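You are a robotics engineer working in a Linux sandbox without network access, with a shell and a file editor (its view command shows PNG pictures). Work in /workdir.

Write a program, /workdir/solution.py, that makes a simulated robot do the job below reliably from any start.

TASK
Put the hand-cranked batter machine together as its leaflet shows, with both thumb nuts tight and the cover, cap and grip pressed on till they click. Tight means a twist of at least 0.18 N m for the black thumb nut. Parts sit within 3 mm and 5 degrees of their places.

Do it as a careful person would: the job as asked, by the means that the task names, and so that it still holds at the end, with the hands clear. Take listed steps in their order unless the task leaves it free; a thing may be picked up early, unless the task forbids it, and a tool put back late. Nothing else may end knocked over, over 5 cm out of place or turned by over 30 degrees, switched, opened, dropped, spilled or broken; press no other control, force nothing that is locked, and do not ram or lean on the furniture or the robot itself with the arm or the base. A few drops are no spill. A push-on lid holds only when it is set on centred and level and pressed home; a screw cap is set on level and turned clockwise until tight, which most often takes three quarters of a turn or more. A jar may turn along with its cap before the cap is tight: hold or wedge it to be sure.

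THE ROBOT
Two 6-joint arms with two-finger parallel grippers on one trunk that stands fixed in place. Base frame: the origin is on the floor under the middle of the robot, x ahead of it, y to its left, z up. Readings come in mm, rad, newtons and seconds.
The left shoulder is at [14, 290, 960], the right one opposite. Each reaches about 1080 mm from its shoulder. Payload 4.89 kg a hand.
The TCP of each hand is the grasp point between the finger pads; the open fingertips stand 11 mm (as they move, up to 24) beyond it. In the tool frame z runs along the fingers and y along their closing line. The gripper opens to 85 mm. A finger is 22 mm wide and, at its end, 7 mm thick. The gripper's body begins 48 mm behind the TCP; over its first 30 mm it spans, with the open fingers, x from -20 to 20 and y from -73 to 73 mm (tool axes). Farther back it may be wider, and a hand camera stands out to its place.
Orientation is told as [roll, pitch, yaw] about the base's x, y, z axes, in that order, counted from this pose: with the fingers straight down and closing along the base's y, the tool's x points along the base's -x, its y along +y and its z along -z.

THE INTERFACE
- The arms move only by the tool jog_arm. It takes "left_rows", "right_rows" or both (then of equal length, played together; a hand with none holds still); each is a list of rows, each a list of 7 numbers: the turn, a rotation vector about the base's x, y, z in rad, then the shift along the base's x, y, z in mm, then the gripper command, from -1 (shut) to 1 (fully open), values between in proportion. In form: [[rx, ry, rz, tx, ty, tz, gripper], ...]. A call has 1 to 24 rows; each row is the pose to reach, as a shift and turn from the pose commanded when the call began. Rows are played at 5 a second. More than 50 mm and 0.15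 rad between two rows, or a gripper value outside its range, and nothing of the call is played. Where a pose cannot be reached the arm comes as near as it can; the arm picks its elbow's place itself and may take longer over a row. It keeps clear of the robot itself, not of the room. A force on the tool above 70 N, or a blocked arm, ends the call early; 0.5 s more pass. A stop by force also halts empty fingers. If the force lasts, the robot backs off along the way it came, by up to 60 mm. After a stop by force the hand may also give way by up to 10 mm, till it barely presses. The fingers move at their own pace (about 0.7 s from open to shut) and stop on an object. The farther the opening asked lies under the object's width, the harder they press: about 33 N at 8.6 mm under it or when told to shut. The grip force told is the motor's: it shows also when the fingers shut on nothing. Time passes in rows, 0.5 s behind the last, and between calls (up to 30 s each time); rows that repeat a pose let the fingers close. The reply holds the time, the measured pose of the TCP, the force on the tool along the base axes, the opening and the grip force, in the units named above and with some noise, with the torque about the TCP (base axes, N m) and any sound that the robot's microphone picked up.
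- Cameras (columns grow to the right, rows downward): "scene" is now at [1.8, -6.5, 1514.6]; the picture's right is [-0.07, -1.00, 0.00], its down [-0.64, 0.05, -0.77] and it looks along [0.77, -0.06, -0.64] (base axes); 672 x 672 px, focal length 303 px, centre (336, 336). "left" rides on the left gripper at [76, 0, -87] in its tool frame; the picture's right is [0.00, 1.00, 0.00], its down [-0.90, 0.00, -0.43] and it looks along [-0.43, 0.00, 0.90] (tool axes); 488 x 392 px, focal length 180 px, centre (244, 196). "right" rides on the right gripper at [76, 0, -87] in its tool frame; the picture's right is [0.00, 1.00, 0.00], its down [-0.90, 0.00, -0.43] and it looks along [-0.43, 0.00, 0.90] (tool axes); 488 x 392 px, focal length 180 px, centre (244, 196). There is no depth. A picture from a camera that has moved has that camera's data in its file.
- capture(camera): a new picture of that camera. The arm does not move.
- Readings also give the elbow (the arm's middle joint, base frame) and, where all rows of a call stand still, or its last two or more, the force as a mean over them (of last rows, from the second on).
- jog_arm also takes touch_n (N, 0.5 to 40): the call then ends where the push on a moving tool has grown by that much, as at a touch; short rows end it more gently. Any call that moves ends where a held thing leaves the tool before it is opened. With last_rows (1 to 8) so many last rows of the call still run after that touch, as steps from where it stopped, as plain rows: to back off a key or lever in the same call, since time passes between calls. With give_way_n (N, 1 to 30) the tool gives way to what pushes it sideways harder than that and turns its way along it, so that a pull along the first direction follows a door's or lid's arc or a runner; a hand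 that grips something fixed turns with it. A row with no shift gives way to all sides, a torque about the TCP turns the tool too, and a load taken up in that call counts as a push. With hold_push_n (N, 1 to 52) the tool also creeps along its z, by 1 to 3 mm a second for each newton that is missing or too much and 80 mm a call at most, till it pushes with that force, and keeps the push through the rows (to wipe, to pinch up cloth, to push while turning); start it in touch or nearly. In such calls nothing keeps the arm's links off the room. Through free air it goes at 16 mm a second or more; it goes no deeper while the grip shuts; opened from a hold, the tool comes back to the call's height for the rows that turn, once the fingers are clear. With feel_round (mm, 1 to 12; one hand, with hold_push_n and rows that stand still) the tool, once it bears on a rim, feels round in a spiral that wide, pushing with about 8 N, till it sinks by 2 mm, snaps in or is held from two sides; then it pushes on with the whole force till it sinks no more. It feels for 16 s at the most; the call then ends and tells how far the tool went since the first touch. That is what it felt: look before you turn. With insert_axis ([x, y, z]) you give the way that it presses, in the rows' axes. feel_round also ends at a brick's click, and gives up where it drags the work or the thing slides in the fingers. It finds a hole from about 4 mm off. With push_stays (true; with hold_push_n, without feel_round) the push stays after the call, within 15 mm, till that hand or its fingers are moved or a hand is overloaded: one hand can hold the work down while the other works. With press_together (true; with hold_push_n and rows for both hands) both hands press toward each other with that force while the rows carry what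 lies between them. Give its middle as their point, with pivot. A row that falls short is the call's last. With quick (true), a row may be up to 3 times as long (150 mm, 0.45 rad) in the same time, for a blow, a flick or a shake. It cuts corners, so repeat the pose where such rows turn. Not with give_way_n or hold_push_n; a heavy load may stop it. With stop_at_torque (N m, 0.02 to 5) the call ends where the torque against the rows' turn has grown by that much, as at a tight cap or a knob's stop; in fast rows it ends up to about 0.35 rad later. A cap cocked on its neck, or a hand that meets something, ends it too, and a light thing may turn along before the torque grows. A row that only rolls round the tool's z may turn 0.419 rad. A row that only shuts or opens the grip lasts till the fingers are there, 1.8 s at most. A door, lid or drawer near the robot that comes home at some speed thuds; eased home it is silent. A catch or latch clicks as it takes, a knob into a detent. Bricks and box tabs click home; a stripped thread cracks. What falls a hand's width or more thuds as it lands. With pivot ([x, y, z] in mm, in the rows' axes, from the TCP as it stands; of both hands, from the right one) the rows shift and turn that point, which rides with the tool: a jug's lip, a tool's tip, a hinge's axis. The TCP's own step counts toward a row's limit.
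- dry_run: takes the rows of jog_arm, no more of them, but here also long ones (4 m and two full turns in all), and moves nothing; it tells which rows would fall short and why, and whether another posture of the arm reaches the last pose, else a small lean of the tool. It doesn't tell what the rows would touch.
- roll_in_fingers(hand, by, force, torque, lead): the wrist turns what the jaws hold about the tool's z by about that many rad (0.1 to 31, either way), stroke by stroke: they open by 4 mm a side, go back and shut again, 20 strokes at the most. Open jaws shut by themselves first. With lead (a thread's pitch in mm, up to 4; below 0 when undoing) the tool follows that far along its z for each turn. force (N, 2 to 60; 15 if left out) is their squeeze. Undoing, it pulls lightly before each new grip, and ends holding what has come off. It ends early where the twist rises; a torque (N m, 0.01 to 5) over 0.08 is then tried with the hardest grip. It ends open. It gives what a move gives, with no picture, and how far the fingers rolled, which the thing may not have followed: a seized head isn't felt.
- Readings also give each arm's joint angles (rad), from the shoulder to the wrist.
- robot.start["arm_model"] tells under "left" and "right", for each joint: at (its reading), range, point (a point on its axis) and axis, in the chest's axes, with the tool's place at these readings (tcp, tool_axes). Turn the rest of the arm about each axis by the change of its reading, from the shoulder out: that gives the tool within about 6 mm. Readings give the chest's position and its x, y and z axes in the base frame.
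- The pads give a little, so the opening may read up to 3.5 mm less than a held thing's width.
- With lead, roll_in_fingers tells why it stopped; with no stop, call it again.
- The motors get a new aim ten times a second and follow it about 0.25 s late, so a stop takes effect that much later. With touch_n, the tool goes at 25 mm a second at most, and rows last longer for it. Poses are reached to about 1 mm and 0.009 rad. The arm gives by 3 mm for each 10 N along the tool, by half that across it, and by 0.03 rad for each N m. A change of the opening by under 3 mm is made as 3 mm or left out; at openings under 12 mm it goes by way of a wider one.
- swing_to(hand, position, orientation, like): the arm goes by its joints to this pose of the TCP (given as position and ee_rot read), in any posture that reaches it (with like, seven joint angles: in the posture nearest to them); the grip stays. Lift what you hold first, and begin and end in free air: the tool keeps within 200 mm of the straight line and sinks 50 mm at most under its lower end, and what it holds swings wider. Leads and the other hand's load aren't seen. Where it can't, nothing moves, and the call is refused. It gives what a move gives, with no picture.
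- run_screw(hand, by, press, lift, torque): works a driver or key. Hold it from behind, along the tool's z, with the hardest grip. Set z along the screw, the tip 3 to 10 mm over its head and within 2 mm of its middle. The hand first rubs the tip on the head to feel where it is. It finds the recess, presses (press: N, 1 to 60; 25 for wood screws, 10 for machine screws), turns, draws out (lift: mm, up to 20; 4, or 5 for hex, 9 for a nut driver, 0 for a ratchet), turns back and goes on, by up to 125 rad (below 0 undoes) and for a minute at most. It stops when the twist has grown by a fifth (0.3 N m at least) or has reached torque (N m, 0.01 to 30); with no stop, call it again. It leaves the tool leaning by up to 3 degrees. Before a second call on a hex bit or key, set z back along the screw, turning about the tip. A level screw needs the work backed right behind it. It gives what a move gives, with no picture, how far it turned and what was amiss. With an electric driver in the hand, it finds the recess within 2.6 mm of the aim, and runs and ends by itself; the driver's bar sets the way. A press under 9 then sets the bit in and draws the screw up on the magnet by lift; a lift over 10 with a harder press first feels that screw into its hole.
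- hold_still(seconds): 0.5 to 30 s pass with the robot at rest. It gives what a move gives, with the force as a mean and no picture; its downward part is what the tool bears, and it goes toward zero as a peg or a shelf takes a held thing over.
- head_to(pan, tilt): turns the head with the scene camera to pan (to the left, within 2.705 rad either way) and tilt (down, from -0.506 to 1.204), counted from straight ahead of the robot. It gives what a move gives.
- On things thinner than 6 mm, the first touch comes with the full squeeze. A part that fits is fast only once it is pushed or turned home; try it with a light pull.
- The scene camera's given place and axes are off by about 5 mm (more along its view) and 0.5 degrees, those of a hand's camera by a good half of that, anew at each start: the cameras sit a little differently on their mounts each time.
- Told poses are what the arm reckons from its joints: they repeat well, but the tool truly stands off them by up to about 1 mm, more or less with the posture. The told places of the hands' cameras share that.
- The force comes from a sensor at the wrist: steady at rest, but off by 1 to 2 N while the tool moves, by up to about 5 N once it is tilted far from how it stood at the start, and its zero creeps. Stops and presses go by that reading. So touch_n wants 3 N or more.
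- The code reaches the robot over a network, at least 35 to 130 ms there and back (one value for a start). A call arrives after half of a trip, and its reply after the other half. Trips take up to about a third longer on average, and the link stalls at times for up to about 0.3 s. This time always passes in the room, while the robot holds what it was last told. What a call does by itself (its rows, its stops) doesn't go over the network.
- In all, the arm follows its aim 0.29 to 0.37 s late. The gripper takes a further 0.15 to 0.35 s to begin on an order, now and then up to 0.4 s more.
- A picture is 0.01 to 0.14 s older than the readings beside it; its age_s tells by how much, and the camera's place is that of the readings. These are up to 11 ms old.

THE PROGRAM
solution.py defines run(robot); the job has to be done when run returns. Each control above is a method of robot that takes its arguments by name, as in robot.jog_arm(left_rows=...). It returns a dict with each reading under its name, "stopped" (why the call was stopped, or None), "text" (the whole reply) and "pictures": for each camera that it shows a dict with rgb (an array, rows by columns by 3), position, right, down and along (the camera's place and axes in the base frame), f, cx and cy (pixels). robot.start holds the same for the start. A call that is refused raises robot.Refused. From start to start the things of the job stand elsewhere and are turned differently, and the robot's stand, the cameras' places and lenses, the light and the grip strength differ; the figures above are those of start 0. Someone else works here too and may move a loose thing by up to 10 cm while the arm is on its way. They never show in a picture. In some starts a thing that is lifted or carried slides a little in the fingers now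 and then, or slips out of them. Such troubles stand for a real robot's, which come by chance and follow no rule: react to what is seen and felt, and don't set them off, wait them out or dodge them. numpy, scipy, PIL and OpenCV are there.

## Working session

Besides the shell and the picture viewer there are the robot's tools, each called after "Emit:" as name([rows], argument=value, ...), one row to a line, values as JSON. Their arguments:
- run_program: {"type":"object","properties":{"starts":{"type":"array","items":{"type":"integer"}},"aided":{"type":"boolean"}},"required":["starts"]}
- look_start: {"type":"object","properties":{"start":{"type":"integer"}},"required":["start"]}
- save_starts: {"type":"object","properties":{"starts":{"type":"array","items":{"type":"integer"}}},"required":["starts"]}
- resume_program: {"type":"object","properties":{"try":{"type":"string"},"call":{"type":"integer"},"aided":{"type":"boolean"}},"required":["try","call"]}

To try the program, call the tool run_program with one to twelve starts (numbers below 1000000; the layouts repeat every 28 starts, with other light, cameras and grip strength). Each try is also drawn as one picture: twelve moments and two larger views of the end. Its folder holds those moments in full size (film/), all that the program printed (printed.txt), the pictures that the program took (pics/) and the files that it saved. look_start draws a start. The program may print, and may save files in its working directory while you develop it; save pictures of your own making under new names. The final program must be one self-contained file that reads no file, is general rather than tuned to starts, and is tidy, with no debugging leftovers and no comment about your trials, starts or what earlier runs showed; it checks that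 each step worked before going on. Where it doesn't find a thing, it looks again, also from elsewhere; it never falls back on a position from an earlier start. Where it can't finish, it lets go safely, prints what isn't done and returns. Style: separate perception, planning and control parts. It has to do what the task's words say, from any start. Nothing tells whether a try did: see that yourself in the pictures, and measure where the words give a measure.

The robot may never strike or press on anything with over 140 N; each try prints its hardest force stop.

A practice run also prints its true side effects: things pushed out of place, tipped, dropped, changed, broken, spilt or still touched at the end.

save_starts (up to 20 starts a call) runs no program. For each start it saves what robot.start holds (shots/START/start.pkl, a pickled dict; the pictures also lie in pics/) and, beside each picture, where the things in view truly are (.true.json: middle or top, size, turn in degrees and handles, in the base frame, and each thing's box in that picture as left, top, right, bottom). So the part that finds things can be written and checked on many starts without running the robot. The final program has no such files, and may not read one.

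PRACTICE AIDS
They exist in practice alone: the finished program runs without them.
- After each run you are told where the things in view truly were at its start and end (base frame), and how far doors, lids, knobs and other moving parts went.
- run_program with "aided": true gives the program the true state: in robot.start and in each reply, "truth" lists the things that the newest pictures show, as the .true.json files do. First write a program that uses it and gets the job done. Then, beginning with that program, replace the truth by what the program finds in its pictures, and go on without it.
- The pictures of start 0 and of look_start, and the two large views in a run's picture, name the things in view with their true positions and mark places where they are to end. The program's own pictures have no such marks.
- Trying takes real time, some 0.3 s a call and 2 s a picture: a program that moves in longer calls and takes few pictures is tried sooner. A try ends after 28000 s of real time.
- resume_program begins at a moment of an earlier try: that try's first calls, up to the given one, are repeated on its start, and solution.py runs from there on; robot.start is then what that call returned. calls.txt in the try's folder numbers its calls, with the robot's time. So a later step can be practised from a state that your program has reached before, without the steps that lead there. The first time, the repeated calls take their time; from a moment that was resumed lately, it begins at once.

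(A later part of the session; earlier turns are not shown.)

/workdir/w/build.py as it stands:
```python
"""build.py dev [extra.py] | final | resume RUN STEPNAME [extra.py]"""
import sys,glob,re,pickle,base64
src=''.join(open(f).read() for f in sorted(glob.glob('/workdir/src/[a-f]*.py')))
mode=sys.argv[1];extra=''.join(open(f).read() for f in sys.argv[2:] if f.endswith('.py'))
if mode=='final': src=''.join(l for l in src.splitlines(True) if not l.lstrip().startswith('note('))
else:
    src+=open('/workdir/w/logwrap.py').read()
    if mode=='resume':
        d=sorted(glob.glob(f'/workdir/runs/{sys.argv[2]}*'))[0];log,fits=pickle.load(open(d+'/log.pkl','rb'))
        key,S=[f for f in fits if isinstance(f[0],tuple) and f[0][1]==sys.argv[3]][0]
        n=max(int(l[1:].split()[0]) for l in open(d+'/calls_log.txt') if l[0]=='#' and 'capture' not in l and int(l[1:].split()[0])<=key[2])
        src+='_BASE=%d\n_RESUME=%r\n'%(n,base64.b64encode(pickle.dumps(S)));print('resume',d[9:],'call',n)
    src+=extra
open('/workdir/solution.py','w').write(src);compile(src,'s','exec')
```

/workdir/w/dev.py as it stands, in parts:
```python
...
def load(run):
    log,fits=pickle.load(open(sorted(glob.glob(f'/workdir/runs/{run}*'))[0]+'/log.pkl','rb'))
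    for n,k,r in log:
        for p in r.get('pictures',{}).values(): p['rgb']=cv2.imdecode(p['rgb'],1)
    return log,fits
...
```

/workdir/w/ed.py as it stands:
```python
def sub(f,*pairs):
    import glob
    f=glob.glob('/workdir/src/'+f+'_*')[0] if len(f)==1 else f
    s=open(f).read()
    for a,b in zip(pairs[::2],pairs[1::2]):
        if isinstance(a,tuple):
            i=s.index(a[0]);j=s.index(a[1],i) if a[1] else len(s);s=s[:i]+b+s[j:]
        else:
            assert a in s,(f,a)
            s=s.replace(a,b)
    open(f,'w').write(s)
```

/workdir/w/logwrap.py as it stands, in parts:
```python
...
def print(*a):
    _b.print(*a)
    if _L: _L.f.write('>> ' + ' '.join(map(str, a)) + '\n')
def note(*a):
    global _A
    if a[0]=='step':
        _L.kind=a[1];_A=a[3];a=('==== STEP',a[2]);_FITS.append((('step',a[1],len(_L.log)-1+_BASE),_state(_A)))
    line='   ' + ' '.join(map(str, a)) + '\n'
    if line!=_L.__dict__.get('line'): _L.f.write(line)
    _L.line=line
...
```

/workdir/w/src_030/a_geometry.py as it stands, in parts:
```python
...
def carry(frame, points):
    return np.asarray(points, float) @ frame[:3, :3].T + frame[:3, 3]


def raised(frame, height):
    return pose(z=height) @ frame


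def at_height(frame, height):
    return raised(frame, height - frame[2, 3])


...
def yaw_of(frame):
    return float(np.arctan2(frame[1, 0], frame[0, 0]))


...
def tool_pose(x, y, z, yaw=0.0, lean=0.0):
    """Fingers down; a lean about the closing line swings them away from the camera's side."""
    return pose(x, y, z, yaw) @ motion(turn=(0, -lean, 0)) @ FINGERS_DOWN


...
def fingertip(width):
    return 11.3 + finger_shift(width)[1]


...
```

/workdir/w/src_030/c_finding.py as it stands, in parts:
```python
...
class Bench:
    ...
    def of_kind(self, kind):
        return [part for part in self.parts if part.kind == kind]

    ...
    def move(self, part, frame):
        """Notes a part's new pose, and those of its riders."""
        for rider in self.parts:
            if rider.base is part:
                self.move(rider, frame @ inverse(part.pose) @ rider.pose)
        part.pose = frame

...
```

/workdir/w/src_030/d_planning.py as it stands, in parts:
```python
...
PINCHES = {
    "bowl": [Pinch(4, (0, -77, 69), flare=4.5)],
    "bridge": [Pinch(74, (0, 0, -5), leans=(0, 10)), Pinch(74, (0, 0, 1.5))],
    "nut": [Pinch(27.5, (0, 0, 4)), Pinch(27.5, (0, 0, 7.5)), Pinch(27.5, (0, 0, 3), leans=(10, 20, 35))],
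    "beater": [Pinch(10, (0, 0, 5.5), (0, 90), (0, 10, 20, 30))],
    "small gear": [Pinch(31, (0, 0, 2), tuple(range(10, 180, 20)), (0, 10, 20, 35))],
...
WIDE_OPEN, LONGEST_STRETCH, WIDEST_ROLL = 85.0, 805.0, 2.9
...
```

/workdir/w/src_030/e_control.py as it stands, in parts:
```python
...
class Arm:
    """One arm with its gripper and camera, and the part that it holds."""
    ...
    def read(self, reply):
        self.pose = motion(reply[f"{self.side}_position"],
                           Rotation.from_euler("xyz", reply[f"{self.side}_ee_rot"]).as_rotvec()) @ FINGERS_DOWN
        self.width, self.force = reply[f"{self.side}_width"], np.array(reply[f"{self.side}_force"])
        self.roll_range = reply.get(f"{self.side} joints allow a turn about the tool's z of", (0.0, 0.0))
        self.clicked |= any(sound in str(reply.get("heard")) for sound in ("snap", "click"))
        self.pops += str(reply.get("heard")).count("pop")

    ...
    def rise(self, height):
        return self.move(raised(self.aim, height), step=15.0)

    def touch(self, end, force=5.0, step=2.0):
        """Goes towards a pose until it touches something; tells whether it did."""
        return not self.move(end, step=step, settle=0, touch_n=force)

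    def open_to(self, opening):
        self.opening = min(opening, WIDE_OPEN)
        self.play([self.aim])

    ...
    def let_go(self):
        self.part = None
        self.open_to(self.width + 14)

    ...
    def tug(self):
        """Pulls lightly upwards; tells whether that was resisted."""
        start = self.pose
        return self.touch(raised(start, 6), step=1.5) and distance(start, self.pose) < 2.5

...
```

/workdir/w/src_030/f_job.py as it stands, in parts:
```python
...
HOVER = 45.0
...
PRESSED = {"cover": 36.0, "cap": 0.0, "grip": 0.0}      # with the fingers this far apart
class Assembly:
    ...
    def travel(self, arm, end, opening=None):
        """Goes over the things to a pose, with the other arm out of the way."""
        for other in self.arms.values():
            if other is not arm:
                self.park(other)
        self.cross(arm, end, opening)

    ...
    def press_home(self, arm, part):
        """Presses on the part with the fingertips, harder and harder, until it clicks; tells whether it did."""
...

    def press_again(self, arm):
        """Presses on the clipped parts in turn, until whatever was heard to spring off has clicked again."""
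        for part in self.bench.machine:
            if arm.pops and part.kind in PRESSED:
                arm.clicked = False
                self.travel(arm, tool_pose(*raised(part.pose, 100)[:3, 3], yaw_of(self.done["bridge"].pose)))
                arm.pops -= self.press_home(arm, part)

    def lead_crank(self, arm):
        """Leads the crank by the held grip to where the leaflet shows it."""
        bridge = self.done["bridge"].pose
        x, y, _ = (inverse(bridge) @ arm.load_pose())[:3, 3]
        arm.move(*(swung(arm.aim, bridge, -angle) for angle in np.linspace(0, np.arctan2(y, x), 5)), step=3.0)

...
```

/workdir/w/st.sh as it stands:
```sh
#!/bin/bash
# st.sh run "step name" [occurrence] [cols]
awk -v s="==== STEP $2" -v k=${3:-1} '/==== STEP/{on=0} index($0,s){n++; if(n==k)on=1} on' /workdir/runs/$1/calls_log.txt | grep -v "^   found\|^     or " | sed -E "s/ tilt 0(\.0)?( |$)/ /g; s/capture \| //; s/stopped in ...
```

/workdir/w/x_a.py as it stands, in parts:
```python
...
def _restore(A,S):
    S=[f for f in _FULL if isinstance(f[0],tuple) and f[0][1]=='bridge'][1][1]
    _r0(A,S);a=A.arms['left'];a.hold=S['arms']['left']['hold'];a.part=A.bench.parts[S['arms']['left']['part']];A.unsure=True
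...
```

View /workdir/runs/030_start200/film.png

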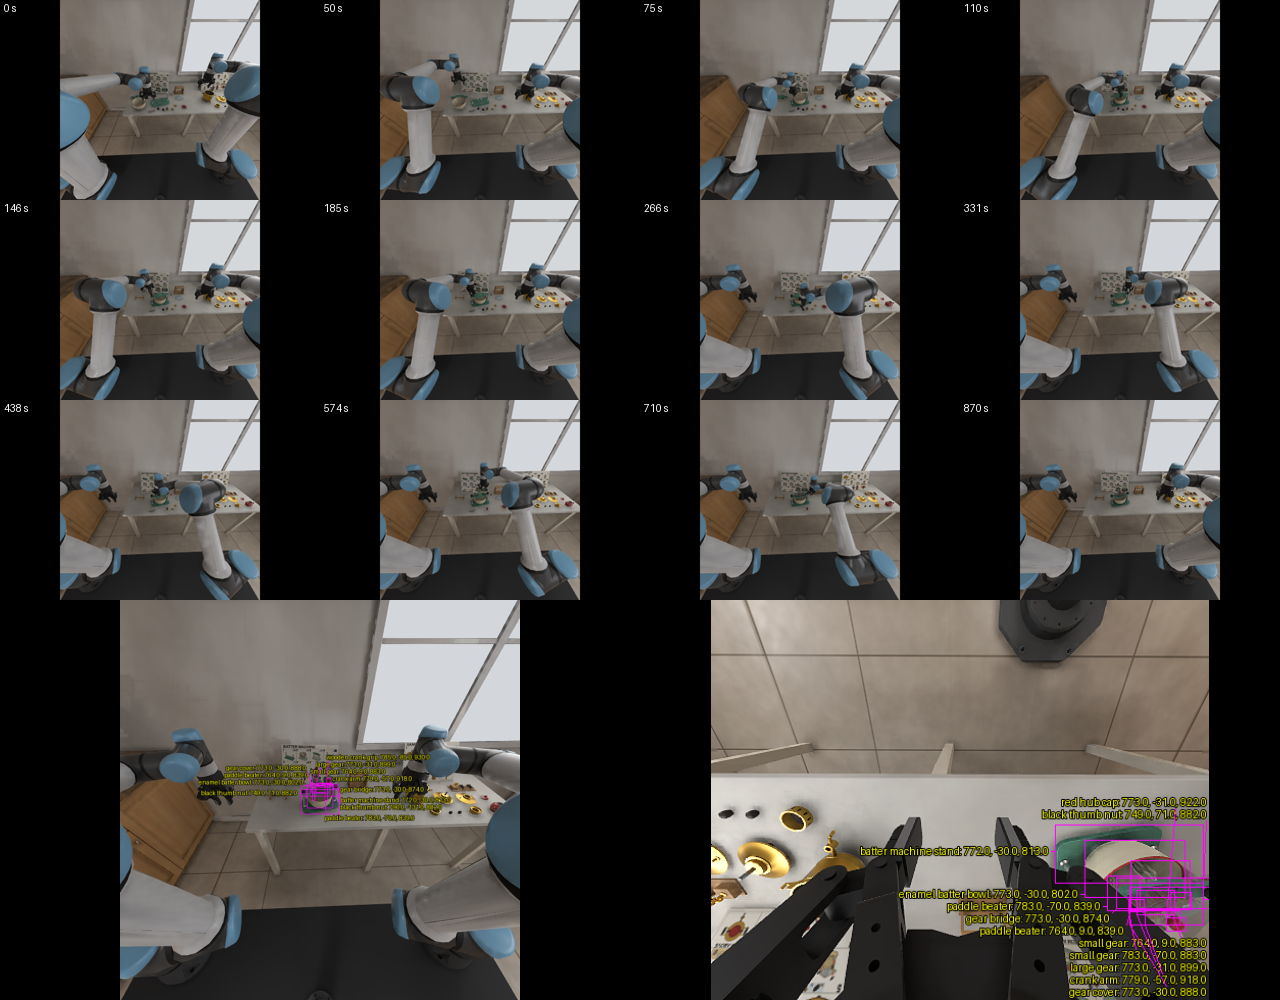

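```bash
cd /workdir && grep -i -B6 -A6 "pop" runs/020_start16/calls_log.txt runs/025_start45/calls_log.txt -h | cut -c1-230 | head -50; grep -oh "'heard': [^}]*" runs/02[79]*/calls_log.txt | sed -E 's/[0-9.]+/N/g' | sort | uniq -c; python w/build.py dev
```

```text
   sight crank 760.3 -7.8 903.3 yaw -82.6 tilt 0.8 q 0.21 moved 0.7
   goal 767.1 -60.4 913.8 yaw 7.6 tilt 1.6 tool 767.3 -59.1 952.4 yaw 7.6 tilt 1.6
#452 960s r n1  p 767.2,-59.4,1000.8 r -0.03,-0.002,0.134 F -1.3,1.1,0.8 T -0.11,-0.16,0 w24.4 
#453 961s r n2  p 767.1,-58.3,988.6 r -0.03,-0.002,0.134 F -1.1,1.5,0.8 T -0.17,-0.14,0.02 w24.4 
#454 964s r n19 touch_=5.0 p 767.9,-59.5,964.9 r -0.03,-0.002,0.134 F -1.2,0.9,2 T -0.19,-0.15,-0.02 w24.4 {'stopped': 'touch'}
   gap [ 0.7 -0.4 11. ]
#455 982s r n4 hold_p=8.0 insert=[0, 0, -1] feel_r=4.0 p 763.8,-63.5,957.3 r -0.045,-0.019,0.134 F 0,0,8.2 T -0.17,-0.15,0.01 w24.4 {'the right tool went since the first touc': [-3.9, -3.9, -7.5], 'heard': 'pop'}
#456 983s r n2  p 763.4,-62.9,957.8 r -0.043,-0.014,0.136 F -0.9,1.8,2.4 T -0.13,-0.07,0.02 w24.4 
   gap [-3.3 -4.2  3.9]
#457 985s r n7 touch_=12.0 p 763.5,-63.2,988.4 r -0.043,-0.014,0.134 F -1.3,1.4,0.3 T -0.15,-0.16,0 w24.4 
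#458 987s r n2  p 767.1,-59.5,1000.2 r -0.028,0.003,0.134 F -1.2,1.3,0 T -0.13,-0.17,-0.01 w24.4 
#459 capture | TRUE 770,-59 z961 yaw -71 tilt 41
   carried grip 766.8 -60.7 961.2 yaw 7.7 tilt 1.6 -> 767.3 -60.6 962.3 yaw 7.6 tilt 1.7 n 105 from 28 to 35
--
   crank 744.6 -45.8 903.3 yaw -87.8 tilt 2.0 q 0.51
   goal 746.7 -100.0 910.4 yaw 47.2 tilt 2.0 tool 736.6 -112.0 940.6 yaw -135.5 tilt 66.7
#489 1050s r n1  p 736.5,-112.7,990.6 r -0.053,1.168,-2.372 F -1.8,-2.2,3 T -0.12,0.2,-0.02 w24.8 
#490 1051s r n2  p 736.5,-111.9,976.5 r -0.053,1.168,-2.37 F -2,-2.5,3.2 T -0.14,0.2,0 w24.8 
#491 1055s r n20 touch_=5.0 p 736.1,-112.2,945.8 r -0.053,1.17,-2.37 F -1.9,-2.4,4.7 T -0.1,0.18,0 w24.8 {'stopped': 'touch'}
   gap [-0.4 -0.2  3.3]
#492 1073s r n4 hold_p=8.0 insert=[0, 0, -1] feel_r=4.0 p 734.3,-114.6,944.9 r -0.042,1.171,-2.346 F -1.1,-3.9,10 T -0.05,0.03,-0.05 w24.8 {'the right tool went since the first touc': [-1.8, -2.4, -0.5], 'heard': 'pop'}
#493 1074s r n2  p 733.8,-114.5,946.2 r -0.058,1.164,-2.358 F -1.8,-2.3,2.6 T -0.04,0.12,-0.01 w24.8 
   gap [-3.  -2.4  3.6]
#494 1076s r n7 touch_=12.0 p 733.9,-114.2,976.9 r -0.058,1.164,-2.36 F -2.2,-2.4,2.3 T -0.08,0.11,-0.05 w24.8 
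>> grip: there is no way there
   ==== STEP grip
#495 1082s r n16  p 670.9,-233.7,800.8 r -0.007,-0.263,-1.555 F -0.2,1,-0.1 T -0.13,-0.01,0.02 w24.8 
     69 'heard': 'snap'
```

Emit:
run_program(starts=[200])

```text
start 200: the program ran to its end; ended at 793 s after 345 calls; force stops 0; side effects: none; picture: runs/031_start200/film.png
truly, at the start (base frame, mm): batter machine stand middle [772.0, -30.0, 813.0], turned -77.0 degrees; enamel batter bowl middle [706.0, 231.0, 786.0], turned -74.0 degrees; gear bridge middle [875.0, 263.0, 762.0], turned -90.0 degrees; paddle beater middle [976.0, -289.0, 809.0], turned -88.0 degrees; small gear middle [640.0, -183.0, 746.0], turned -69.0 degrees; paddle beater middle [978.0, -370.0, 809.0], turned -88.0 degrees; small gear middle [700.0, -230.0, 746.0], turned -77.0 degrees; large gear middle [674.0, -339.0, 764.0], turned -107.0 degrees; crank arm middle [619.0, 74.0, 755.0], turned -79.0 degrees; black thumb nut middle [651.0, -6.0, 748.0], turned -92.0 degrees; black thumb nut middle [634.0, -66.0, 748.0], turned -77.0 degrees; gear cover middle [833.0, -305.0, 754.0], turned -93.0 degrees; wooden crank grip middle [638.0, -116.0, 758.0], turned -82.0 degrees; samovar urn middle [786.0, -695.0, 796.0], turned -90.0 degrees; vent ring middle [670.0, -770.0, 752.0], turned -90.0 degrees; beater holder middle [977.0, -330.0, 792.0], turned -88.0 degrees
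truly, at the end (base frame, mm): batter machine stand middle [772.0, -30.0, 813.0], turned -77.0 degrees; enamel batter bowl middle [773.0, -30.0, 802.0], turned -94.0 degrees; gear bridge middle [773.0, -30.0, 874.0], turned -77.0 degrees; paddle beater middle [764.0, 9.0, 839.0], turned -77.0 degrees; small gear middle [764.0, 9.0, 883.0], turned 103.0 degrees; paddle beater middle [782.0, -70.0, 839.0], turned -77.0 degrees; small gear middle [783.0, -71.0, 883.0], turned -77.0 degrees; large gear middle [773.0, -31.0, 899.0], turned -77.0 degrees; crank arm middle [779.0, -57.0, 918.0], turned -78.0 degrees; black thumb nut middle [749.0, 71.0, 882.0], turned -88.0 degrees; black thumb nut middle [796.0, -131.0, 882.0], turned -141.0 degrees; gear cover middle [773.0, -30.0, 888.0], turned -77.0 degrees; red hub cap middle [773.0, -31.0, 922.0], turned -44.0 degrees; wooden crank grip middle [785.0, -85.0, 930.0], turned -98.0 degrees
The batter machine is together.
```

```bash
cd /workdir; bash w/st.sh 031_start200 "cap" 1 170 | tail -18;  bash w/st.sh 031_start200 "grip" 1 170 | tail -24; cat > solution.py <<'EOF'
def run(robot):
    s = robot.start
    print({k: s.get(k) for k in ("time_s", "heard", "stopped", "right_position", "right_force", "right_width")})
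EOF
```

```text
#302 r2 p 771,-33.4,969.1 r 0.002,-0.173,0.478 F 0.6,0.1,-0.5 Tz0 w19.6 
#303 r16 touch_=5.0 p 771,-32.6,944.5 r 0.002,-0.173,0.478 F 0.4,0.2,0.6 Tz0.02 w19.6 {'touch'}
 gap [ 0. 0.2 -0.1]
#304 r1 p 771,-32.6,944.5 r 0.002,-0.173,0.478 F 0.7,-0.1,-0.5 Tz0.03 w33.6 
#305 r4 p 770.6,-32.8,979.3 r 0.002,-0.173,0.478 F 0.9,0.4,-1.1 Tz-0.01 w33.6 
#306 r3 p 772.7,-32.2,979.3 r 0.478 F 0.4,0.2,-0.9 Tz0 w33.6 
#307 r1 p 772.8,-32.2,979.3 r 0.478 F 0.7,0.1,-0.7 Tz-0.01 w0.0 
#308 r3 p 772.7,-32.3,963.8 r 0.478 F 0.8,0.4,-0.4 Tz0.01 w0.0 
#309 r7 touch_=4.0 p 773.4,-31.6,953.4 r 0.478 F 0.6,0.3,0.2 Tz-0.01 w0.0 {'touch'}
 press from -0.3
#310 r4 hold_p=15 p 773.6,-31.3,953 r 0.478 F -0.6,0,15.1 Tz0.01 w0.0 
#311 r2 p 773.2,-31.2,953.3 r 0.478 F 1.5,0.2,3.5 Tz0 w0.0 
#312 r4 hold_p=25 p 773.1,-31,952.1 r 0.478 F -2.5,-1.3,23 Tz-0.01 w0.0 {'heard': 'snap'}
#313 r2 p 772.9,-31.2,952.3 r 0.478 F 0.9,1.1,5.1 Tz0 w0.0 
#314 r3 p 772.7,-31.8,979.3 r 0.478 F 0.4,0.1,-1.1 Tz-0.01 w0.0 
#315 r1 p 772.7,-31.9,979.3 r 0.478 F 0.3,0.1,-1 Tz-0.01 w50.4 
#316 capture
 seated cap 773.1 -31.4 914.5 yaw 27.5 q 0.98 off 0.3 0.0
 goal 786.2 -83.9 910.4 yaw 14.3 tilt 2.0 tool 786.5 -85.4 949.0 yaw 14.3 tilt 2.0
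#328 r1 p 786.7,-85.3,999.1 r 0.037,0.003,0.249 F 0.4,0.4,-0.7 Tz0 w25.2 
#329 r2 p 786.1,-85.4,985.3 r 0.037,0.005,0.249 F 0.8,0.1,-0.5 Tz0.01 w25.2 
#330 r20 touch_=5.0 p 786.8,-85.2,952.5 r 0.037,0.003,0.249 F 0.4,0,0.9 Tz0.01 w25.2 {'touch'}
 gap [0.2 0.2 0.5]
#331 r2 p 784.7,-85.6,952.2 r 0.035,0.004,0.223 F 0.9,0,-0.5 Tz0 w25.2 
#332 r1 p 784.6,-85.6,952.2 r 0.035,0.004,0.223 F 0.6,0.4,-0.9 Tz0.01 w38.8 
#333 r4 p 784.4,-85.6,987.4 r 0.035,0.004,0.223 F 0.7,0.3,-0.7 Tz0 w38.8 
#334 r2 p 784.9,-85.2,987.5 r 0.223 F 0.4,0,-0.8 Tz0 w38.8 
#335 r1 p 784.9,-85.1,987.5 r 0.223 F 0.7,0,-0.8 Tz0 w0.0 
#336 r2 p 785,-85.3,981.4 r 0.223 F 0.4,0.1,-0.7 Tz0.02 w0.0 
#337 r7 touch_=4.0 p 785,-85.4,973.4 r 0.223 F 0.4,0.2,0 Tz0.02 w0.0 {'touch'}
 press from 1.8
#338 r4 hold_p=15 p 785.6,-85.7,972.9 r 0.223 F -0.2,0.4,14.3 Tz0.02 w0.0 
#339 r2 p 784.8,-85.7,973 r 0.223 F 0.8,-0.1,4.1 Tz-0.01 w0.0 
#340 r4 hold_p=25 p 785.2,-85.4,971.8 r 0.003,-0.012,0.225 F -0.6,-1.2,22.9 Tz0.02 w0.0 {'heard': 'snap'}
#341 r2 p 785.1,-85.7,972 r 0.223 F 0.4,-0.2,4.8 Tz0.01 w0.0 
#342 r3 p 784.6,-85.7,998.4 r 0.223 F 0.4,0.3,-0.5 Tz-0.02 w0.0 
#343 r1 p 784.6,-85.6,998.3 r 0.223 F 0.4,0.2,-0.8 Tz-0.01 w50.0 
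#344 capture
 seated grip 785.8 -84.8 910.4 yaw 14.3 tilt 2.0 q 0.90 off 1.6 0.0
#345 r12 p 519.8,-400.1,1030.8 r -0.002 F 0.6,0.3,-0.4 Tz-0.02 w50.0 
>> The batter machine is together.
 real time 923 cpu 151 rss 563
```

Emit:
resume_program(try="030_start200", call=344)

```text
start 200: the program ran to its end; ended at 784 s after 0 calls; force stops 0; side effects: cm knob is still touched; picture: runs/032_start200/film.png
truly, at the start (base frame, mm): batter machine stand middle [772.0, -30.0, 813.0], turned -77.0 degrees; enamel batter bowl middle [706.0, 231.0, 786.0], turned -74.0 degrees; gear bridge middle [875.0, 263.0, 762.0], turned -90.0 degrees; paddle beater middle [976.0, -289.0, 809.0], turned -88.0 degrees; small gear middle [640.0, -183.0, 746.0], turned -69.0 degrees; paddle beater middle [978.0, -370.0, 809.0], turned -88.0 degrees; small gear middle [700.0, -230.0, 746.0], turned -77.0 degrees; large gear middle [674.0, -339.0, 764.0], turned -107.0 degrees; crank arm middle [619.0, 74.0, 755.0], turned -79.0 degrees; black thumb nut middle [651.0, -6.0, 748.0], turned -92.0 degrees; black thumb nut middle [634.0, -66.0, 748.0], turned -77.0 degrees; gear cover middle [833.0, -305.0, 754.0], turned -93.0 degrees; wooden crank grip middle [638.0, -116.0, 758.0], turned -82.0 degrees; samovar urn middle [786.0, -695.0, 796.0], turned -90.0 degrees; vent ring middle [670.0, -770.0, 752.0], turned -90.0 degrees; beater holder middle [977.0, -330.0, 792.0], turned -88.0 degrees
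truly, at the end (base frame, mm): batter machine stand middle [772.0, -30.0, 813.0], turned -77.0 degrees; enamel batter bowl middle [773.0, -30.0, 802.0], turned -93.0 degrees; gear bridge middle [773.0, -30.0, 874.0], turned -77.0 degrees; paddle beater middle [764.0, 9.0, 839.0], turned -77.0 degrees; small gear middle [764.0, 9.0, 883.0], turned 103.0 degrees; paddle beater middle [783.0, -70.0, 839.0], turned -77.0 degrees; small gear middle [783.0, -70.0, 883.0], turned -77.0 degrees; large gear middle [773.0, -31.0, 899.0], turned -77.0 degrees; crank arm middle [779.0, -57.0, 918.0], turned -77.0 degrees; black thumb nut middle [749.0, 71.0, 882.0], turned -97.0 degrees; black thumb nut middle [796.0, -131.0, 882.0], turned -141.0 degrees; gear cover middle [773.0, -30.0, 888.0], turned -77.0 degrees; red hub cap middle [773.0, -31.0, 922.0], turned -59.0 degrees; wooden crank grip middle [786.0, -85.0, 930.0], turned -85.0 degrees; batter machine leaflet middle [1079.0, 34.0, 873.0], turned -94.0 degrees; beater holder middle [977.0, -330.0, 792.0], turned -88.0 degrees
{'time_s': 783.9, 'heard': 'snap, pop', 'stopped': None, 'right_position': [785.6, -85.4, 971.6], 'right_force': [-0.9, 0.9, 21.8], 'right_width': 0.0}
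```

```bash
cd /workdir && cat w/logwrap.py | head -80; cat > w/probe_pop.py <<'EOF'

def run(robot):
    class R:
        def __getattr__(self, n):
            f = getattr(robot, n)
            if not callable(f) or n == 'Refused': return f
            def g(**k):
                r = f(**k)
                print(' ', n, {a: b for a, b in k.items() if 'rows' not in a}, r.get('right_position'), r.get('right_force'), r.get('right_width'), r.get('heard') or '', 'STOP' if r.get('stopped') else '')
                return r
            return g
    arm = Arm(R(), 'right'); arm.opening = 0.0
    arm.rise(30)
    for name, x, y, z, w in (('grip', 785.3, -85.4, 910.4 + 14, 25), ('cap', 773, -31.4, 914.5 + 2.5, 19)):
        print(name)
        t = tool_pose(x, y, z + fingertip(w), 0.223 if name == 'grip' else 0.223 - 0.9)
        arm.move(at_height(arm.aim, 1000)); arm.open_to(w + 20)
        arm.move(at_height(t, 1000)); arm.touch(t, step=5.0)
        arm.open_to(w - 10)
        for k in range(1, 9):
            arm.move(raised(t, k), settle=2)
            if arm.force[2] < -4: break
        arm.move(t); arm.open_to(w + 20)
    arm.move(at_height(arm.aim, 1000))
EOF
python w/build.py final && cat w/probe_pop.py >> solution.py
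```

```text
# ---- development wrapper
import pickle as _pk, builtins as _b, traceback as _tb, time as _time, base64 as _b64
_NAMES={'stand':'machine stand','bowl':'batter bowl','bridge':'gear bridge','beater':'paddle beater','small gear':'small gear','large gear':'large gear','crank':'crank arm','nut':'black thumb nut','cover':'gear cover','cap':'hub cap','grip':'crank grip'}
def _l(v): return ','.join('%g'%round(x,3) for x in v)
class _Log:
    def __init__(s, robot):
        s._r = robot; s.start = robot.start; s.Refused = robot.Refused; s.log = [('start', {}, robot.start)]; s.last = robot.start; s.kind='stand'
        s.f = open('calls_log.txt', 'w')
    def __getattr__(s, name):
        def call(**kw):
            try: r = getattr(s._r, name)(**kw)
            except s.Refused as e:
                print('REFUSED', name, e); raise
            s.log.append((name, kw, r)); n=len(s.log)-1+_BASE
            if 'left_position' in r:
                s.last = r
                h = kw.get('hand') or ('left' if 'left_rows' in kw else 'right')
                rows = kw.get(h + '_rows', [[0] * 7])
                ex = {k[:40]: (('touch' if 'changed by as much' in v else v[:130]) if isinstance(v, str) else v) for k, v in r.items() if v and not k.startswith(('stopped in', 'left_', 'right_', 'left joints', 'right joints', 'chest', 'head', 'text', 'truth', 'time_s', 'pictures'))}
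                line = '#%d %.0fs %s n%d %s p %s r %s F %s T %s w%.1f %s' % (n, r['time_s'], h[0], len(rows), ' '.join('%s=%s'%(k[:6],v) for k, v in kw.items() if not k.endswith('t_rows') and k != 'hand'), _l(r[h + '_position']), _l(r[h + '_ee_rot']), _l(r[h + '_force']), _l(r[h + '_wrist_torque']), r[h + '_width'], ex or '')
            else:
                line = '#%d %s' % (n, name) + ''.join(' | TRUE %s z%g yaw %g tilt %g'%(_l(t['centre'][:2]),t['foot_top_z'][0],t['yaw'],t['tilt']) for t in r.get('truth',[]) if _NAMES[s.kind] in t['name'])
                if _A: _FITS.append((len(s.log)-1,_state(_A)))
            s.f.write(line + '\n'); s.f.flush()
            return r
        return call
_run = run
_L = _A = None
_FITS = []
_BASE = 0
_RESUME = None
def _state(A):
    P=A.bench.parts;ix=lambda p:None if p is None else P.index(p)
    return dict(parts=[(p.kind,p.pose,ix(p.base)) for p in P],handled=[p.handled for p in P],machine=[ix(p) for p in A.bench.machine],done={k:ix(p) for k,p in A.done.items()},arms={s:dict(mounts=list(a.mounts),opening=a.opening,hold=a.hold,part=ix(a.part),width=a.width) for s,a in A.arms.items()})
def _restore(A,S):
    P=[Part(k,T) for k,T,b in S['parts']]
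    for p,(k,T,b) in zip(P,S['parts']): p.base=None if b is None else P[b]
    for p,h in zip(P,S.get('handled',[])): p.handled=h
    A.bench.parts=P;A.bench.leaflet=P[0];A.bench.machine=[P[i] for i in S['machine']];A.done={k:P[i] for k,i in S['done'].items()};A.unsure=False
    for s,a in A.arms.items(): a.mounts=S['arms'][s]['mounts'];a.opening=S['arms'][s]['opening']
def print(*a):
    _b.print(*a)
    if _L: _L.f.write('>> ' + ' '.join(map(str, a)) + '\n')
def note(*a):
    global _A
    if a[0]=='step':
        _L.kind=a[1];_A=a[3];a=('==== STEP',a[2]);_FITS.append((('step',a[1],len(_L.log)-1+_BASE),_state(_A)))
    line='   ' + ' '.join(map(str, a)) + '\n'
    if line!=_L.__dict__.get('line'): _L.f.write(line)
    _L.line=line
def fmt(T): return '%.1f %.1f %.1f yaw %.1f tilt %.1f' % (*T[:3, 3], yaw_of(T) / DEG, tilt_of(T) / DEG)
def _resumed(self):
    _restore(self,_pk.loads(_b64.b64decode(_RESUME)))
    for step in STEPS:
        if step.name not in self.done: self.do(step)
    for arm in self.arms.values(): self.press_again(arm)
def run(robot):
    global _L
    _L = _Log(robot); t = _time.time()
    if _RESUME: Assembly.build=_resumed
    try: _run(_L)
    except Exception: note(_tb.format_exc()); print('CRASH', _tb.format_exc().splitlines()[-1])
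    finally:
        import resource; note('real time %.0f cpu %.0f rss %d' % (_time.time() - t, _time.process_time(), resource.getrusage(0).ru_maxrss//1024))
        for n, k, r in _L.log:
            for p in r.get('pictures', {}).values(): p['rgb'] = cv2.imencode('.png', np.asarray(p['rgb']))[1]
        _pk.dump((_L.log, _FITS), open('log.pkl', 'wb')); _L.f.close()
```

Emit:
resume_program(try="030_start200", call=344)

```text
start 200: the program ran to its end; ended at 831 s after 32 calls; force stops 0; side effects: none; picture: runs/033_start200/film.png
truly, at the start (base frame, mm): batter machine stand middle [772.0, -30.0, 813.0], turned -77.0 degrees; enamel batter bowl middle [706.0, 231.0, 786.0], turned -74.0 degrees; gear bridge middle [875.0, 263.0, 762.0], turned -90.0 degrees; paddle beater middle [976.0, -289.0, 809.0], turned -88.0 degrees; small gear middle [640.0, -183.0, 746.0], turned -69.0 degrees; paddle beater middle [978.0, -370.0, 809.0], turned -88.0 degrees; small gear middle [700.0, -230.0, 746.0], turned -77.0 degrees; large gear middle [674.0, -339.0, 764.0], turned -107.0 degrees; crank arm middle [619.0, 74.0, 755.0], turned -79.0 degrees; black thumb nut middle [651.0, -6.0, 748.0], turned -92.0 degrees; black thumb nut middle [634.0, -66.0, 748.0], turned -77.0 degrees; gear cover middle [833.0, -305.0, 754.0], turned -93.0 degrees; wooden crank grip middle [638.0, -116.0, 758.0], turned -82.0 degrees; samovar urn middle [786.0, -695.0, 796.0], turned -90.0 degrees; vent ring middle [670.0, -770.0, 752.0], turned -90.0 degrees; beater holder middle [977.0, -330.0, 792.0], turned -88.0 degrees
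truly, at the end (base frame, mm): batter machine stand middle [772.0, -30.0, 813.0], turned -77.0 degrees; enamel batter bowl middle [773.0, -30.0, 802.0], turned -93.0 degrees; gear bridge middle [773.0, -30.0, 874.0], turned -77.0 degrees; paddle beater middle [764.0, 9.0, 839.0], turned -77.0 degrees; small gear middle [764.0, 9.0, 883.0], turned 101.0 degrees; paddle beater middle [783.0, -70.0, 839.0], turned -77.0 degrees; small gear middle [783.0, -70.0, 883.0], turned -77.0 degrees; large gear middle [772.0, -30.0, 898.0], turned -75.0 degrees; crank arm middle [779.0, -55.0, 919.0], turned -75.0 degrees; black thumb nut middle [749.0, 71.0, 882.0], turned -97.0 degrees; black thumb nut middle [796.0, -131.0, 882.0], turned -141.0 degrees; gear cover middle [773.0, -30.0, 889.0], turned -76.0 degrees; red hub cap middle [772.0, -30.0, 921.0], turned -56.0 degrees; wooden crank grip middle [787.0, -83.0, 931.0], turned -83.0 degrees; batter machine leaflet middle [1079.0, 34.0, 873.0], turned -94.0 degrees; drying rest middle [875.0, 263.0, 746.0], turned -90.0 degrees
  jog_arm {} [784.6, -85.9, 988.2] [0.6, 0.2, -0.8] 0.0  
grip
  jog_arm {} [784.8, -85.7, 999.5] [0.7, 0.2, -0.7] 0.0  
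  jog_arm {} [784.7, -85.7, 999.5] [0.6, 0.2, -1.0] 44.8  
  jog_arm {} [785.7, -85.8, 999.9] [0.3, 0.4, -0.9] 44.8  
  jog_arm {'touch_n': 5.0} [785.4, -85.5, 949.3] [0.0, 0.0, -0.5] 44.8  
  jog_arm {} [785.4, -85.4, 949.5] [0.3, 0.3, 0.1] 25.6  
  jog_arm {} [785.5, -85.5, 950.3] [0.1, 0.0, -0.6] 25.6  
  jog_arm {} [785.3, -85.5, 950.7] [0.0, -0.1, -0.5] 25.6  
  jog_arm {} [785.0, -85.5, 952.7] [0.2, -0.1, -1.9] 25.6  
  jog_arm {} [785.3, -85.6, 953.3] [0.3, -0.3, -1.7] 25.6  
  jog_arm {} [785.5, -85.7, 953.9] [0.3, -0.1, -1.6] 25.6  
  jog_arm {} [785.5, -85.7, 955.1] [0.4, 0.1, -1.7] 25.6  
  jog_arm {} [785.4, -85.6, 956.2] [0.3, 0.2, -1.4] 25.6  
  jog_arm {} [785.4, -85.9, 956.7] [0.4, 0.0, -1.7] 25.6  
  jog_arm {} [785.7, -85.7, 949.7] [0.2, 0.0, -0.6] 25.6  
  jog_arm {} [785.7, -85.7, 949.7] [0.2, -0.3, -0.2] 44.8  
cap
  jog_arm {} [785.4, -85.0, 1000.0] [0.5, -0.2, -0.7] 44.8  
  jog_arm {} [785.4, -85.0, 1000.1] [0.8, -0.2, -0.8] 38.8  
  jog_arm {} [773.2, -30.7, 999.9] [0.6, -0.3, -0.5] 38.8  
  jog_arm {'touch_n': 5.0} [773.4, -31.2, 942.0] [0.6, 0.1, -0.5] 38.8  
  jog_arm {} [773.4, -31.2, 942.1] [0.4, 0.3, -0.1] 19.6  
  jog_arm {} [773.3, -31.4, 942.7] [0.4, 0.3, -0.6] 19.6  
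  jog_arm {} [773.3, -31.3, 944.5] [0.4, 0.1, -1.8] 19.6  
  jog_arm {} [773.3, -31.3, 945.3] [0.3, -0.1, -1.8] 19.6  
  jog_arm {} [773.3, -31.2, 946.1] [0.3, -0.2, -1.7] 19.6  
  jog_arm {} [773.7, -31.2, 947.1] [0.5, -0.2, -1.9] 19.6  
  jog_arm {} [772.8, -31.3, 948.0] [0.6, -0.3, -1.9] 19.6  
  jog_arm {} [772.9, -31.5, 949.3] [0.6, -0.2, -1.8] 19.6  
  jog_arm {} [773.0, -31.5, 949.8] [0.7, -0.2, -1.8] 19.6  
  jog_arm {} [772.7, -31.5, 942.9] [0.5, -0.3, -1.2] 19.6  
  jog_arm {} [772.8, -31.5, 943.0] [0.4, -0.2, -0.4] 39.6  
  jog_arm {} [772.9, -31.4, 1000.5] [0.6, -0.1, -0.7] 39.6
```

```bash
cd /workdir && python - <<'EOF'
exec(open('w/ed.py').read())
sub('f',
('    def press_again(self, arm):', '    def lead_crank'),
'''    def ease_up(self, arm, part):
        """Gives a clipped part a light tug and lowers it again, for a catch that has sprung takes only from above."""
        pinch = PINCHES[part.kind][0]
        x, y, z = carry(part.pose, pinch.tips)
        tool = tool_pose(x, y, z + fingertip(pinch.width), yaw_of(self.done["bridge"].pose))
        self.travel(arm, raised(tool, HOVER), min(WIDE_OPEN, pinch.width + 24))
        if not arm.touch(tool, force=8.0, step=5.0):
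            arm.open_to(pinch.width - 10)
            arm.tug()
            arm.touch(tool)
            arm.let_go()
        arm.rise(35)

    def press_again(self, arm):
        """Presses the clipped parts on anew in turn, until whatever was heard to spring off has clicked again."""
        for part in 2 * self.bench.machine:
            if arm.pops and part.kind in PRESSED:
                arm.clicked = False
                self.ease_up(arm, part)
                if arm.clicked or self.press_home(arm, part):
                    print(f"{part.kind}: it sprang off and was pressed on again")
                    arm.pops -= 1

''')
EOF
python - <<'EOF'
import pickle,base64
log,fits=pickle.load(open('/workdir/runs/031_start200/log.pkl','rb'))
S=fits[-1][1]
open('/workdir/w/probe_pop2.py','w').write('''
_RESUME=%r
def _resumed(self):
    _restore(self,_pk.loads(_b64.b64decode(_RESUME)))
    g=self.bench.of_kind('grip')[0]; g.base=self.done['crank']; self.bench.machine.append(g); self.done['grip']=g
    self.arms['left'].pops=0
    arm=self.arms['right']; arm.opening=0.0; arm.rise(30); arm.open_to(50)
    self.press_again(arm)
    print('pops', arm.pops)
    if _MORE:
        for k in ('cover','cap','grip'):
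            note('probe',k); arm.clicked=False; self.ease_up(arm,self.done[k])
        self.press_again(arm)
_MORE=True
'''%base64.b64encode(pickle.dumps(S)))
EOF
python w/build.py dev w/probe_pop2.py
```

```text
(no output)
```

Emit:
resume_program(try="030_start200", call=344)

```text
start 200: the program ran to its end; ended at 864 s after 47 calls; force stops 0; side effects: none; picture: runs/034_start200/film.png
truly, at the start (base frame, mm): batter machine stand middle [772.0, -30.0, 813.0], turned -77.0 degrees; enamel batter bowl middle [706.0, 231.0, 786.0], turned -74.0 degrees; gear bridge middle [875.0, 263.0, 762.0], turned -90.0 degrees; paddle beater middle [976.0, -289.0, 809.0], turned -88.0 degrees; small gear middle [640.0, -183.0, 746.0], turned -69.0 degrees; paddle beater middle [978.0, -370.0, 809.0], turned -88.0 degrees; small gear middle [700.0, -230.0, 746.0], turned -77.0 degrees; large gear middle [674.0, -339.0, 764.0], turned -107.0 degrees; crank arm middle [619.0, 74.0, 755.0], turned -79.0 degrees; black thumb nut middle [651.0, -6.0, 748.0], turned -92.0 degrees; black thumb nut middle [634.0, -66.0, 748.0], turned -77.0 degrees; gear cover middle [833.0, -305.0, 754.0], turned -93.0 degrees; wooden crank grip middle [638.0, -116.0, 758.0], turned -82.0 degrees; samovar urn middle [786.0, -695.0, 796.0], turned -90.0 degrees; vent ring middle [670.0, -770.0, 752.0], turned -90.0 degrees; beater holder middle [977.0, -330.0, 792.0], turned -88.0 degrees
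truly, at the end (base frame, mm): batter machine stand middle [772.0, -30.0, 813.0], turned -77.0 degrees; enamel batter bowl middle [773.0, -30.0, 802.0], turned -93.0 degrees; gear bridge middle [773.0, -30.0, 874.0], turned -77.0 degrees; paddle beater middle [764.0, 9.0, 839.0], turned -77.0 degrees; small gear middle [764.0, 9.0, 883.0], turned 102.0 degrees; paddle beater middle [783.0, -70.0, 839.0], turned -77.0 degrees; small gear middle [783.0, -70.0, 883.0], turned -76.0 degrees; large gear middle [773.0, -31.0, 899.0], turned -78.0 degrees; crank arm middle [779.0, -56.0, 918.0], turned -78.0 degrees; black thumb nut middle [749.0, 71.0, 882.0], turned -97.0 degrees; black thumb nut middle [796.0, -131.0, 882.0], turned -141.0 degrees; gear cover middle [773.0, -30.0, 888.0], turned -76.0 degrees; red hub cap middle [773.0, -31.0, 922.0], turned -60.0 degrees; wooden crank grip middle [785.0, -85.0, 930.0], turned -86.0 degrees
cover: it sprang off and was pressed on again
pops 0
The batter machine is together.
```

```bash
cd /workdir && sed -E "s/ insert=\[0, 0, -1\]//; s/ T [-0-9.]+,[-0-9.]+,[-0-9.]+//; s/ r [-0-9.]+,[-0-9.]+,/ r /" runs/034_start200/calls_log.txt | cut -c1-150
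```

```text
#1 785s r n3  p 784.6,-85.9,988.2 r 0.223 F 0.6,0.2,-0.8 w0.0 
#2 787s r n1  p 784.6,-85.9,988.1 r 0.223 F 0.4,0.1,-0.6 w49.6 
#3 789s r n1  p 784.6,-85.9,988.1 r 0.223 F 0.4,0.4,-0.5 w49.6 
#4 790s r n1  p 784.6,-85.9,988.1 r 0.223 F 0.3,0.1,-1 w85.2 
#5 794s r n13  p 773.2,-31.5,944.5 r -1.346 F 0.3,-0.2,-0.4 w85.2 
#6 796s r n10 touch_=8.0 p 773.5,-31.9,899.3 r -1.346 F 0.2,-0.2,-0.2 w85.2 
#7 798s r n1  p 773.5,-31.9,899.5 r -1.346 F 0.4,-0.3,0.4 w68.8 
#8 799s r n5 touch_=5.0 p 773.5,-31.7,904.8 r -1.346 F 0.3,-0.3,-2.1 w68.8 
#9 801s r n4 touch_=5.0 p 773.5,-31.7,899.7 r -1.346 F 0.6,0.1,-0.4 w68.8 
#10 802s r n1  p 773.6,-31.2,899.7 r -1.346 F 0.6,-0.2,-0.3 w82.8 
#11 804s r n4  p 772.8,-31.2,934.4 r -1.346 F 0.6,-0.2,-0.8 w82.8 
#12 805s r n2  p 772.9,-31.4,935.4 r -1.346 F 0.5,-0.3,-1 w82.8 
#13 807s r n1  p 772.9,-31.3,935.4 r -1.346 F 0.5,-0.1,-0.8 w36.4 
#14 808s r n2  p 772.9,-31.3,935.4 r -1.346 F 0.4,-0.4,-0.8 w36.4 
#15 810s r n7 touch_=4.0 p 773.1,-31.2,925.5 r -1.346 F 0.5,-0.2,0.9 w36.4 {'stopped': 'touch'}
   press from 0.1
#16 812s r n4 hold_p=15 p 773.4,-31.2,925 r -1.346 F -1,-1.2,15.8 w37.2 
#17 813s r n2  p 773.2,-31.2,925.5 r -1.346 F -0.6,-0.7,2.7 w36.4 
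#18 815s r n4 hold_p=25 p 772.3,-31.6,924.5 r -1.346 F -6.2,-2.8,23.9 w34.4 {'heard': 'snap'}
#19 817s r n2  p 772.1,-31.6,924.5 r -1.346 F 0.8,-0.2,2.9 w36.4 
#20 818s r n3  p 771.9,-31.7,952.2 r -1.346 F 0.5,0,-0.9 w36.4 
#21 820s r n1  p 771.9,-31.7,952.2 r -1.346 F 0.5,0,-0.7 w85.2 
>> cover: it sprang off and was pressed on again
>> pops 0
   probe cover
#22 822s r n2  p 773,-31.9,943.4 r -1.346 F 0.5,-0.2,-0.4 w85.2 
#23 824s r n9 touch_=8.0 p 773,-31.8,898.2 r -1.346 F 0.5,-0.1,-0.1 w85.2 
#24 826s r n1  p 773.2,-31.9,898.6 r -1.346 F 1.8,-0.2,0.7 w68.8 
#25 827s r n4 touch_=5.0 p 773.3,-31.9,898.6 r -1.346 F 0,-0.6,-0.2 w68.8 {'stopped': 'touch'}
#26 828s r n1 touch_=5.0 p 773.3,-31.9,898.6 r -1.346 F 2.7,-2.3,-2.1 w68.8 
#27 829s r n1  p 772.3,-30.7,899.8 r -1.346 F 0.5,-0.3,-0.5 w82.8 
#28 831s r n4  p 772.3,-30.9,934.5 r -1.346 F 0.4,-0.2,-0.9 w82.8 
   probe cap
#29 833s r n2  p 772.4,-30.9,976 r -1.346 F 0.3,-0.6,-0.8 w82.8 
#30 834s r n1  p 772.4,-30.9,976.1 r -1.346 F 0.3,-0.2,-0.8 w42.8 
#31 835s r n2  p 772.2,-31,987.2 r -1.346 F 0.4,0,-0.7 w42.8 
#32 838s r n9 touch_=8.0 p 772.5,-31,942.3 r -1.346 F 0.2,-0.2,-0.6 w42.8 
#33 839s r n1  p 772.5,-31,942.2 r -1.346 F 0,-0.4,-0.1 w19.6 
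#34 841s r n5 touch_=5.0 p 772.1,-31,947.8 r -1.346 F 0.4,-0.1,-1.6 w19.6 
#35 842s r n3 touch_=5.0 p 773.1,-31,942.4 r -1.346 F -0.7,0.3,-1.1 w19.6 
#36 844s r n1  p 773,-32,942.2 r -1.346 F 0.3,-0.2,-0.4 w33.6 
#37 845s r n4  p 772.8,-31.9,977.2 r -1.346 F 0.2,-0.2,-0.9 w33.6 
   probe grip
#38 847s r n1  p 772.8,-31.1,981.1 r -1.346 F 0.3,-0.6,-0.9 w33.6 
#39 848s r n1  p 772.7,-32,981.2 r -1.346 F 0.2,-0.5,-0.7 w48.8 
#40 850s r n3  p 784.8,-85.3,994.9 r -1.346 F 0.2,0.2,-0.6 w48.8 
#41 852s r n10 touch_=8.0 p 784.6,-84.9,949.2 r -1.346 F 0.1,-0.3,-0.5 w48.8 
#42 854s r n1  p 784.6,-84.9,949.4 r -1.344 F 0.3,-0.6,0.3 w25.2 
#43 856s r n5 touch_=5.0 p 784.6,-84.4,955 r -1.344 F 0.1,-0.3,-1.8 w25.2 
#44 857s r n4 touch_=5.0 p 784.8,-84.5,949.7 r -1.345 F 0,-0.2,-0.8 w25.2 
#45 858s r n1  p 784.7,-84.6,949.3 r -1.354 F 0.1,-0.3,-0.4 w38.8 
#46 860s r n4  p 784.4,-84.8,984.3 r -1.354 F 0.8,-0.3,-0.9 w38.8 
#47 864s r n12  p 519.4,-399.7,1029.9 r -0.002 F 0.7,-0.2,-0.5 w38.8 
>> The batter machine is together.
   real time 103 cpu 5 rss 413
```

```bash
cd /workdir && python w/build.py final && python -c "import solution; print(solution.run)" && awk 'length>120{print FILENAME": "FNR": "length}' solution.py; rm -rf w/src_035 && cp -r src w/src_035 && md5sum solution.py
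```

```text
<function run at 0x7f71791554e0>
7d220fa8fa1eedd326d4a3771c223244  solution.py
```

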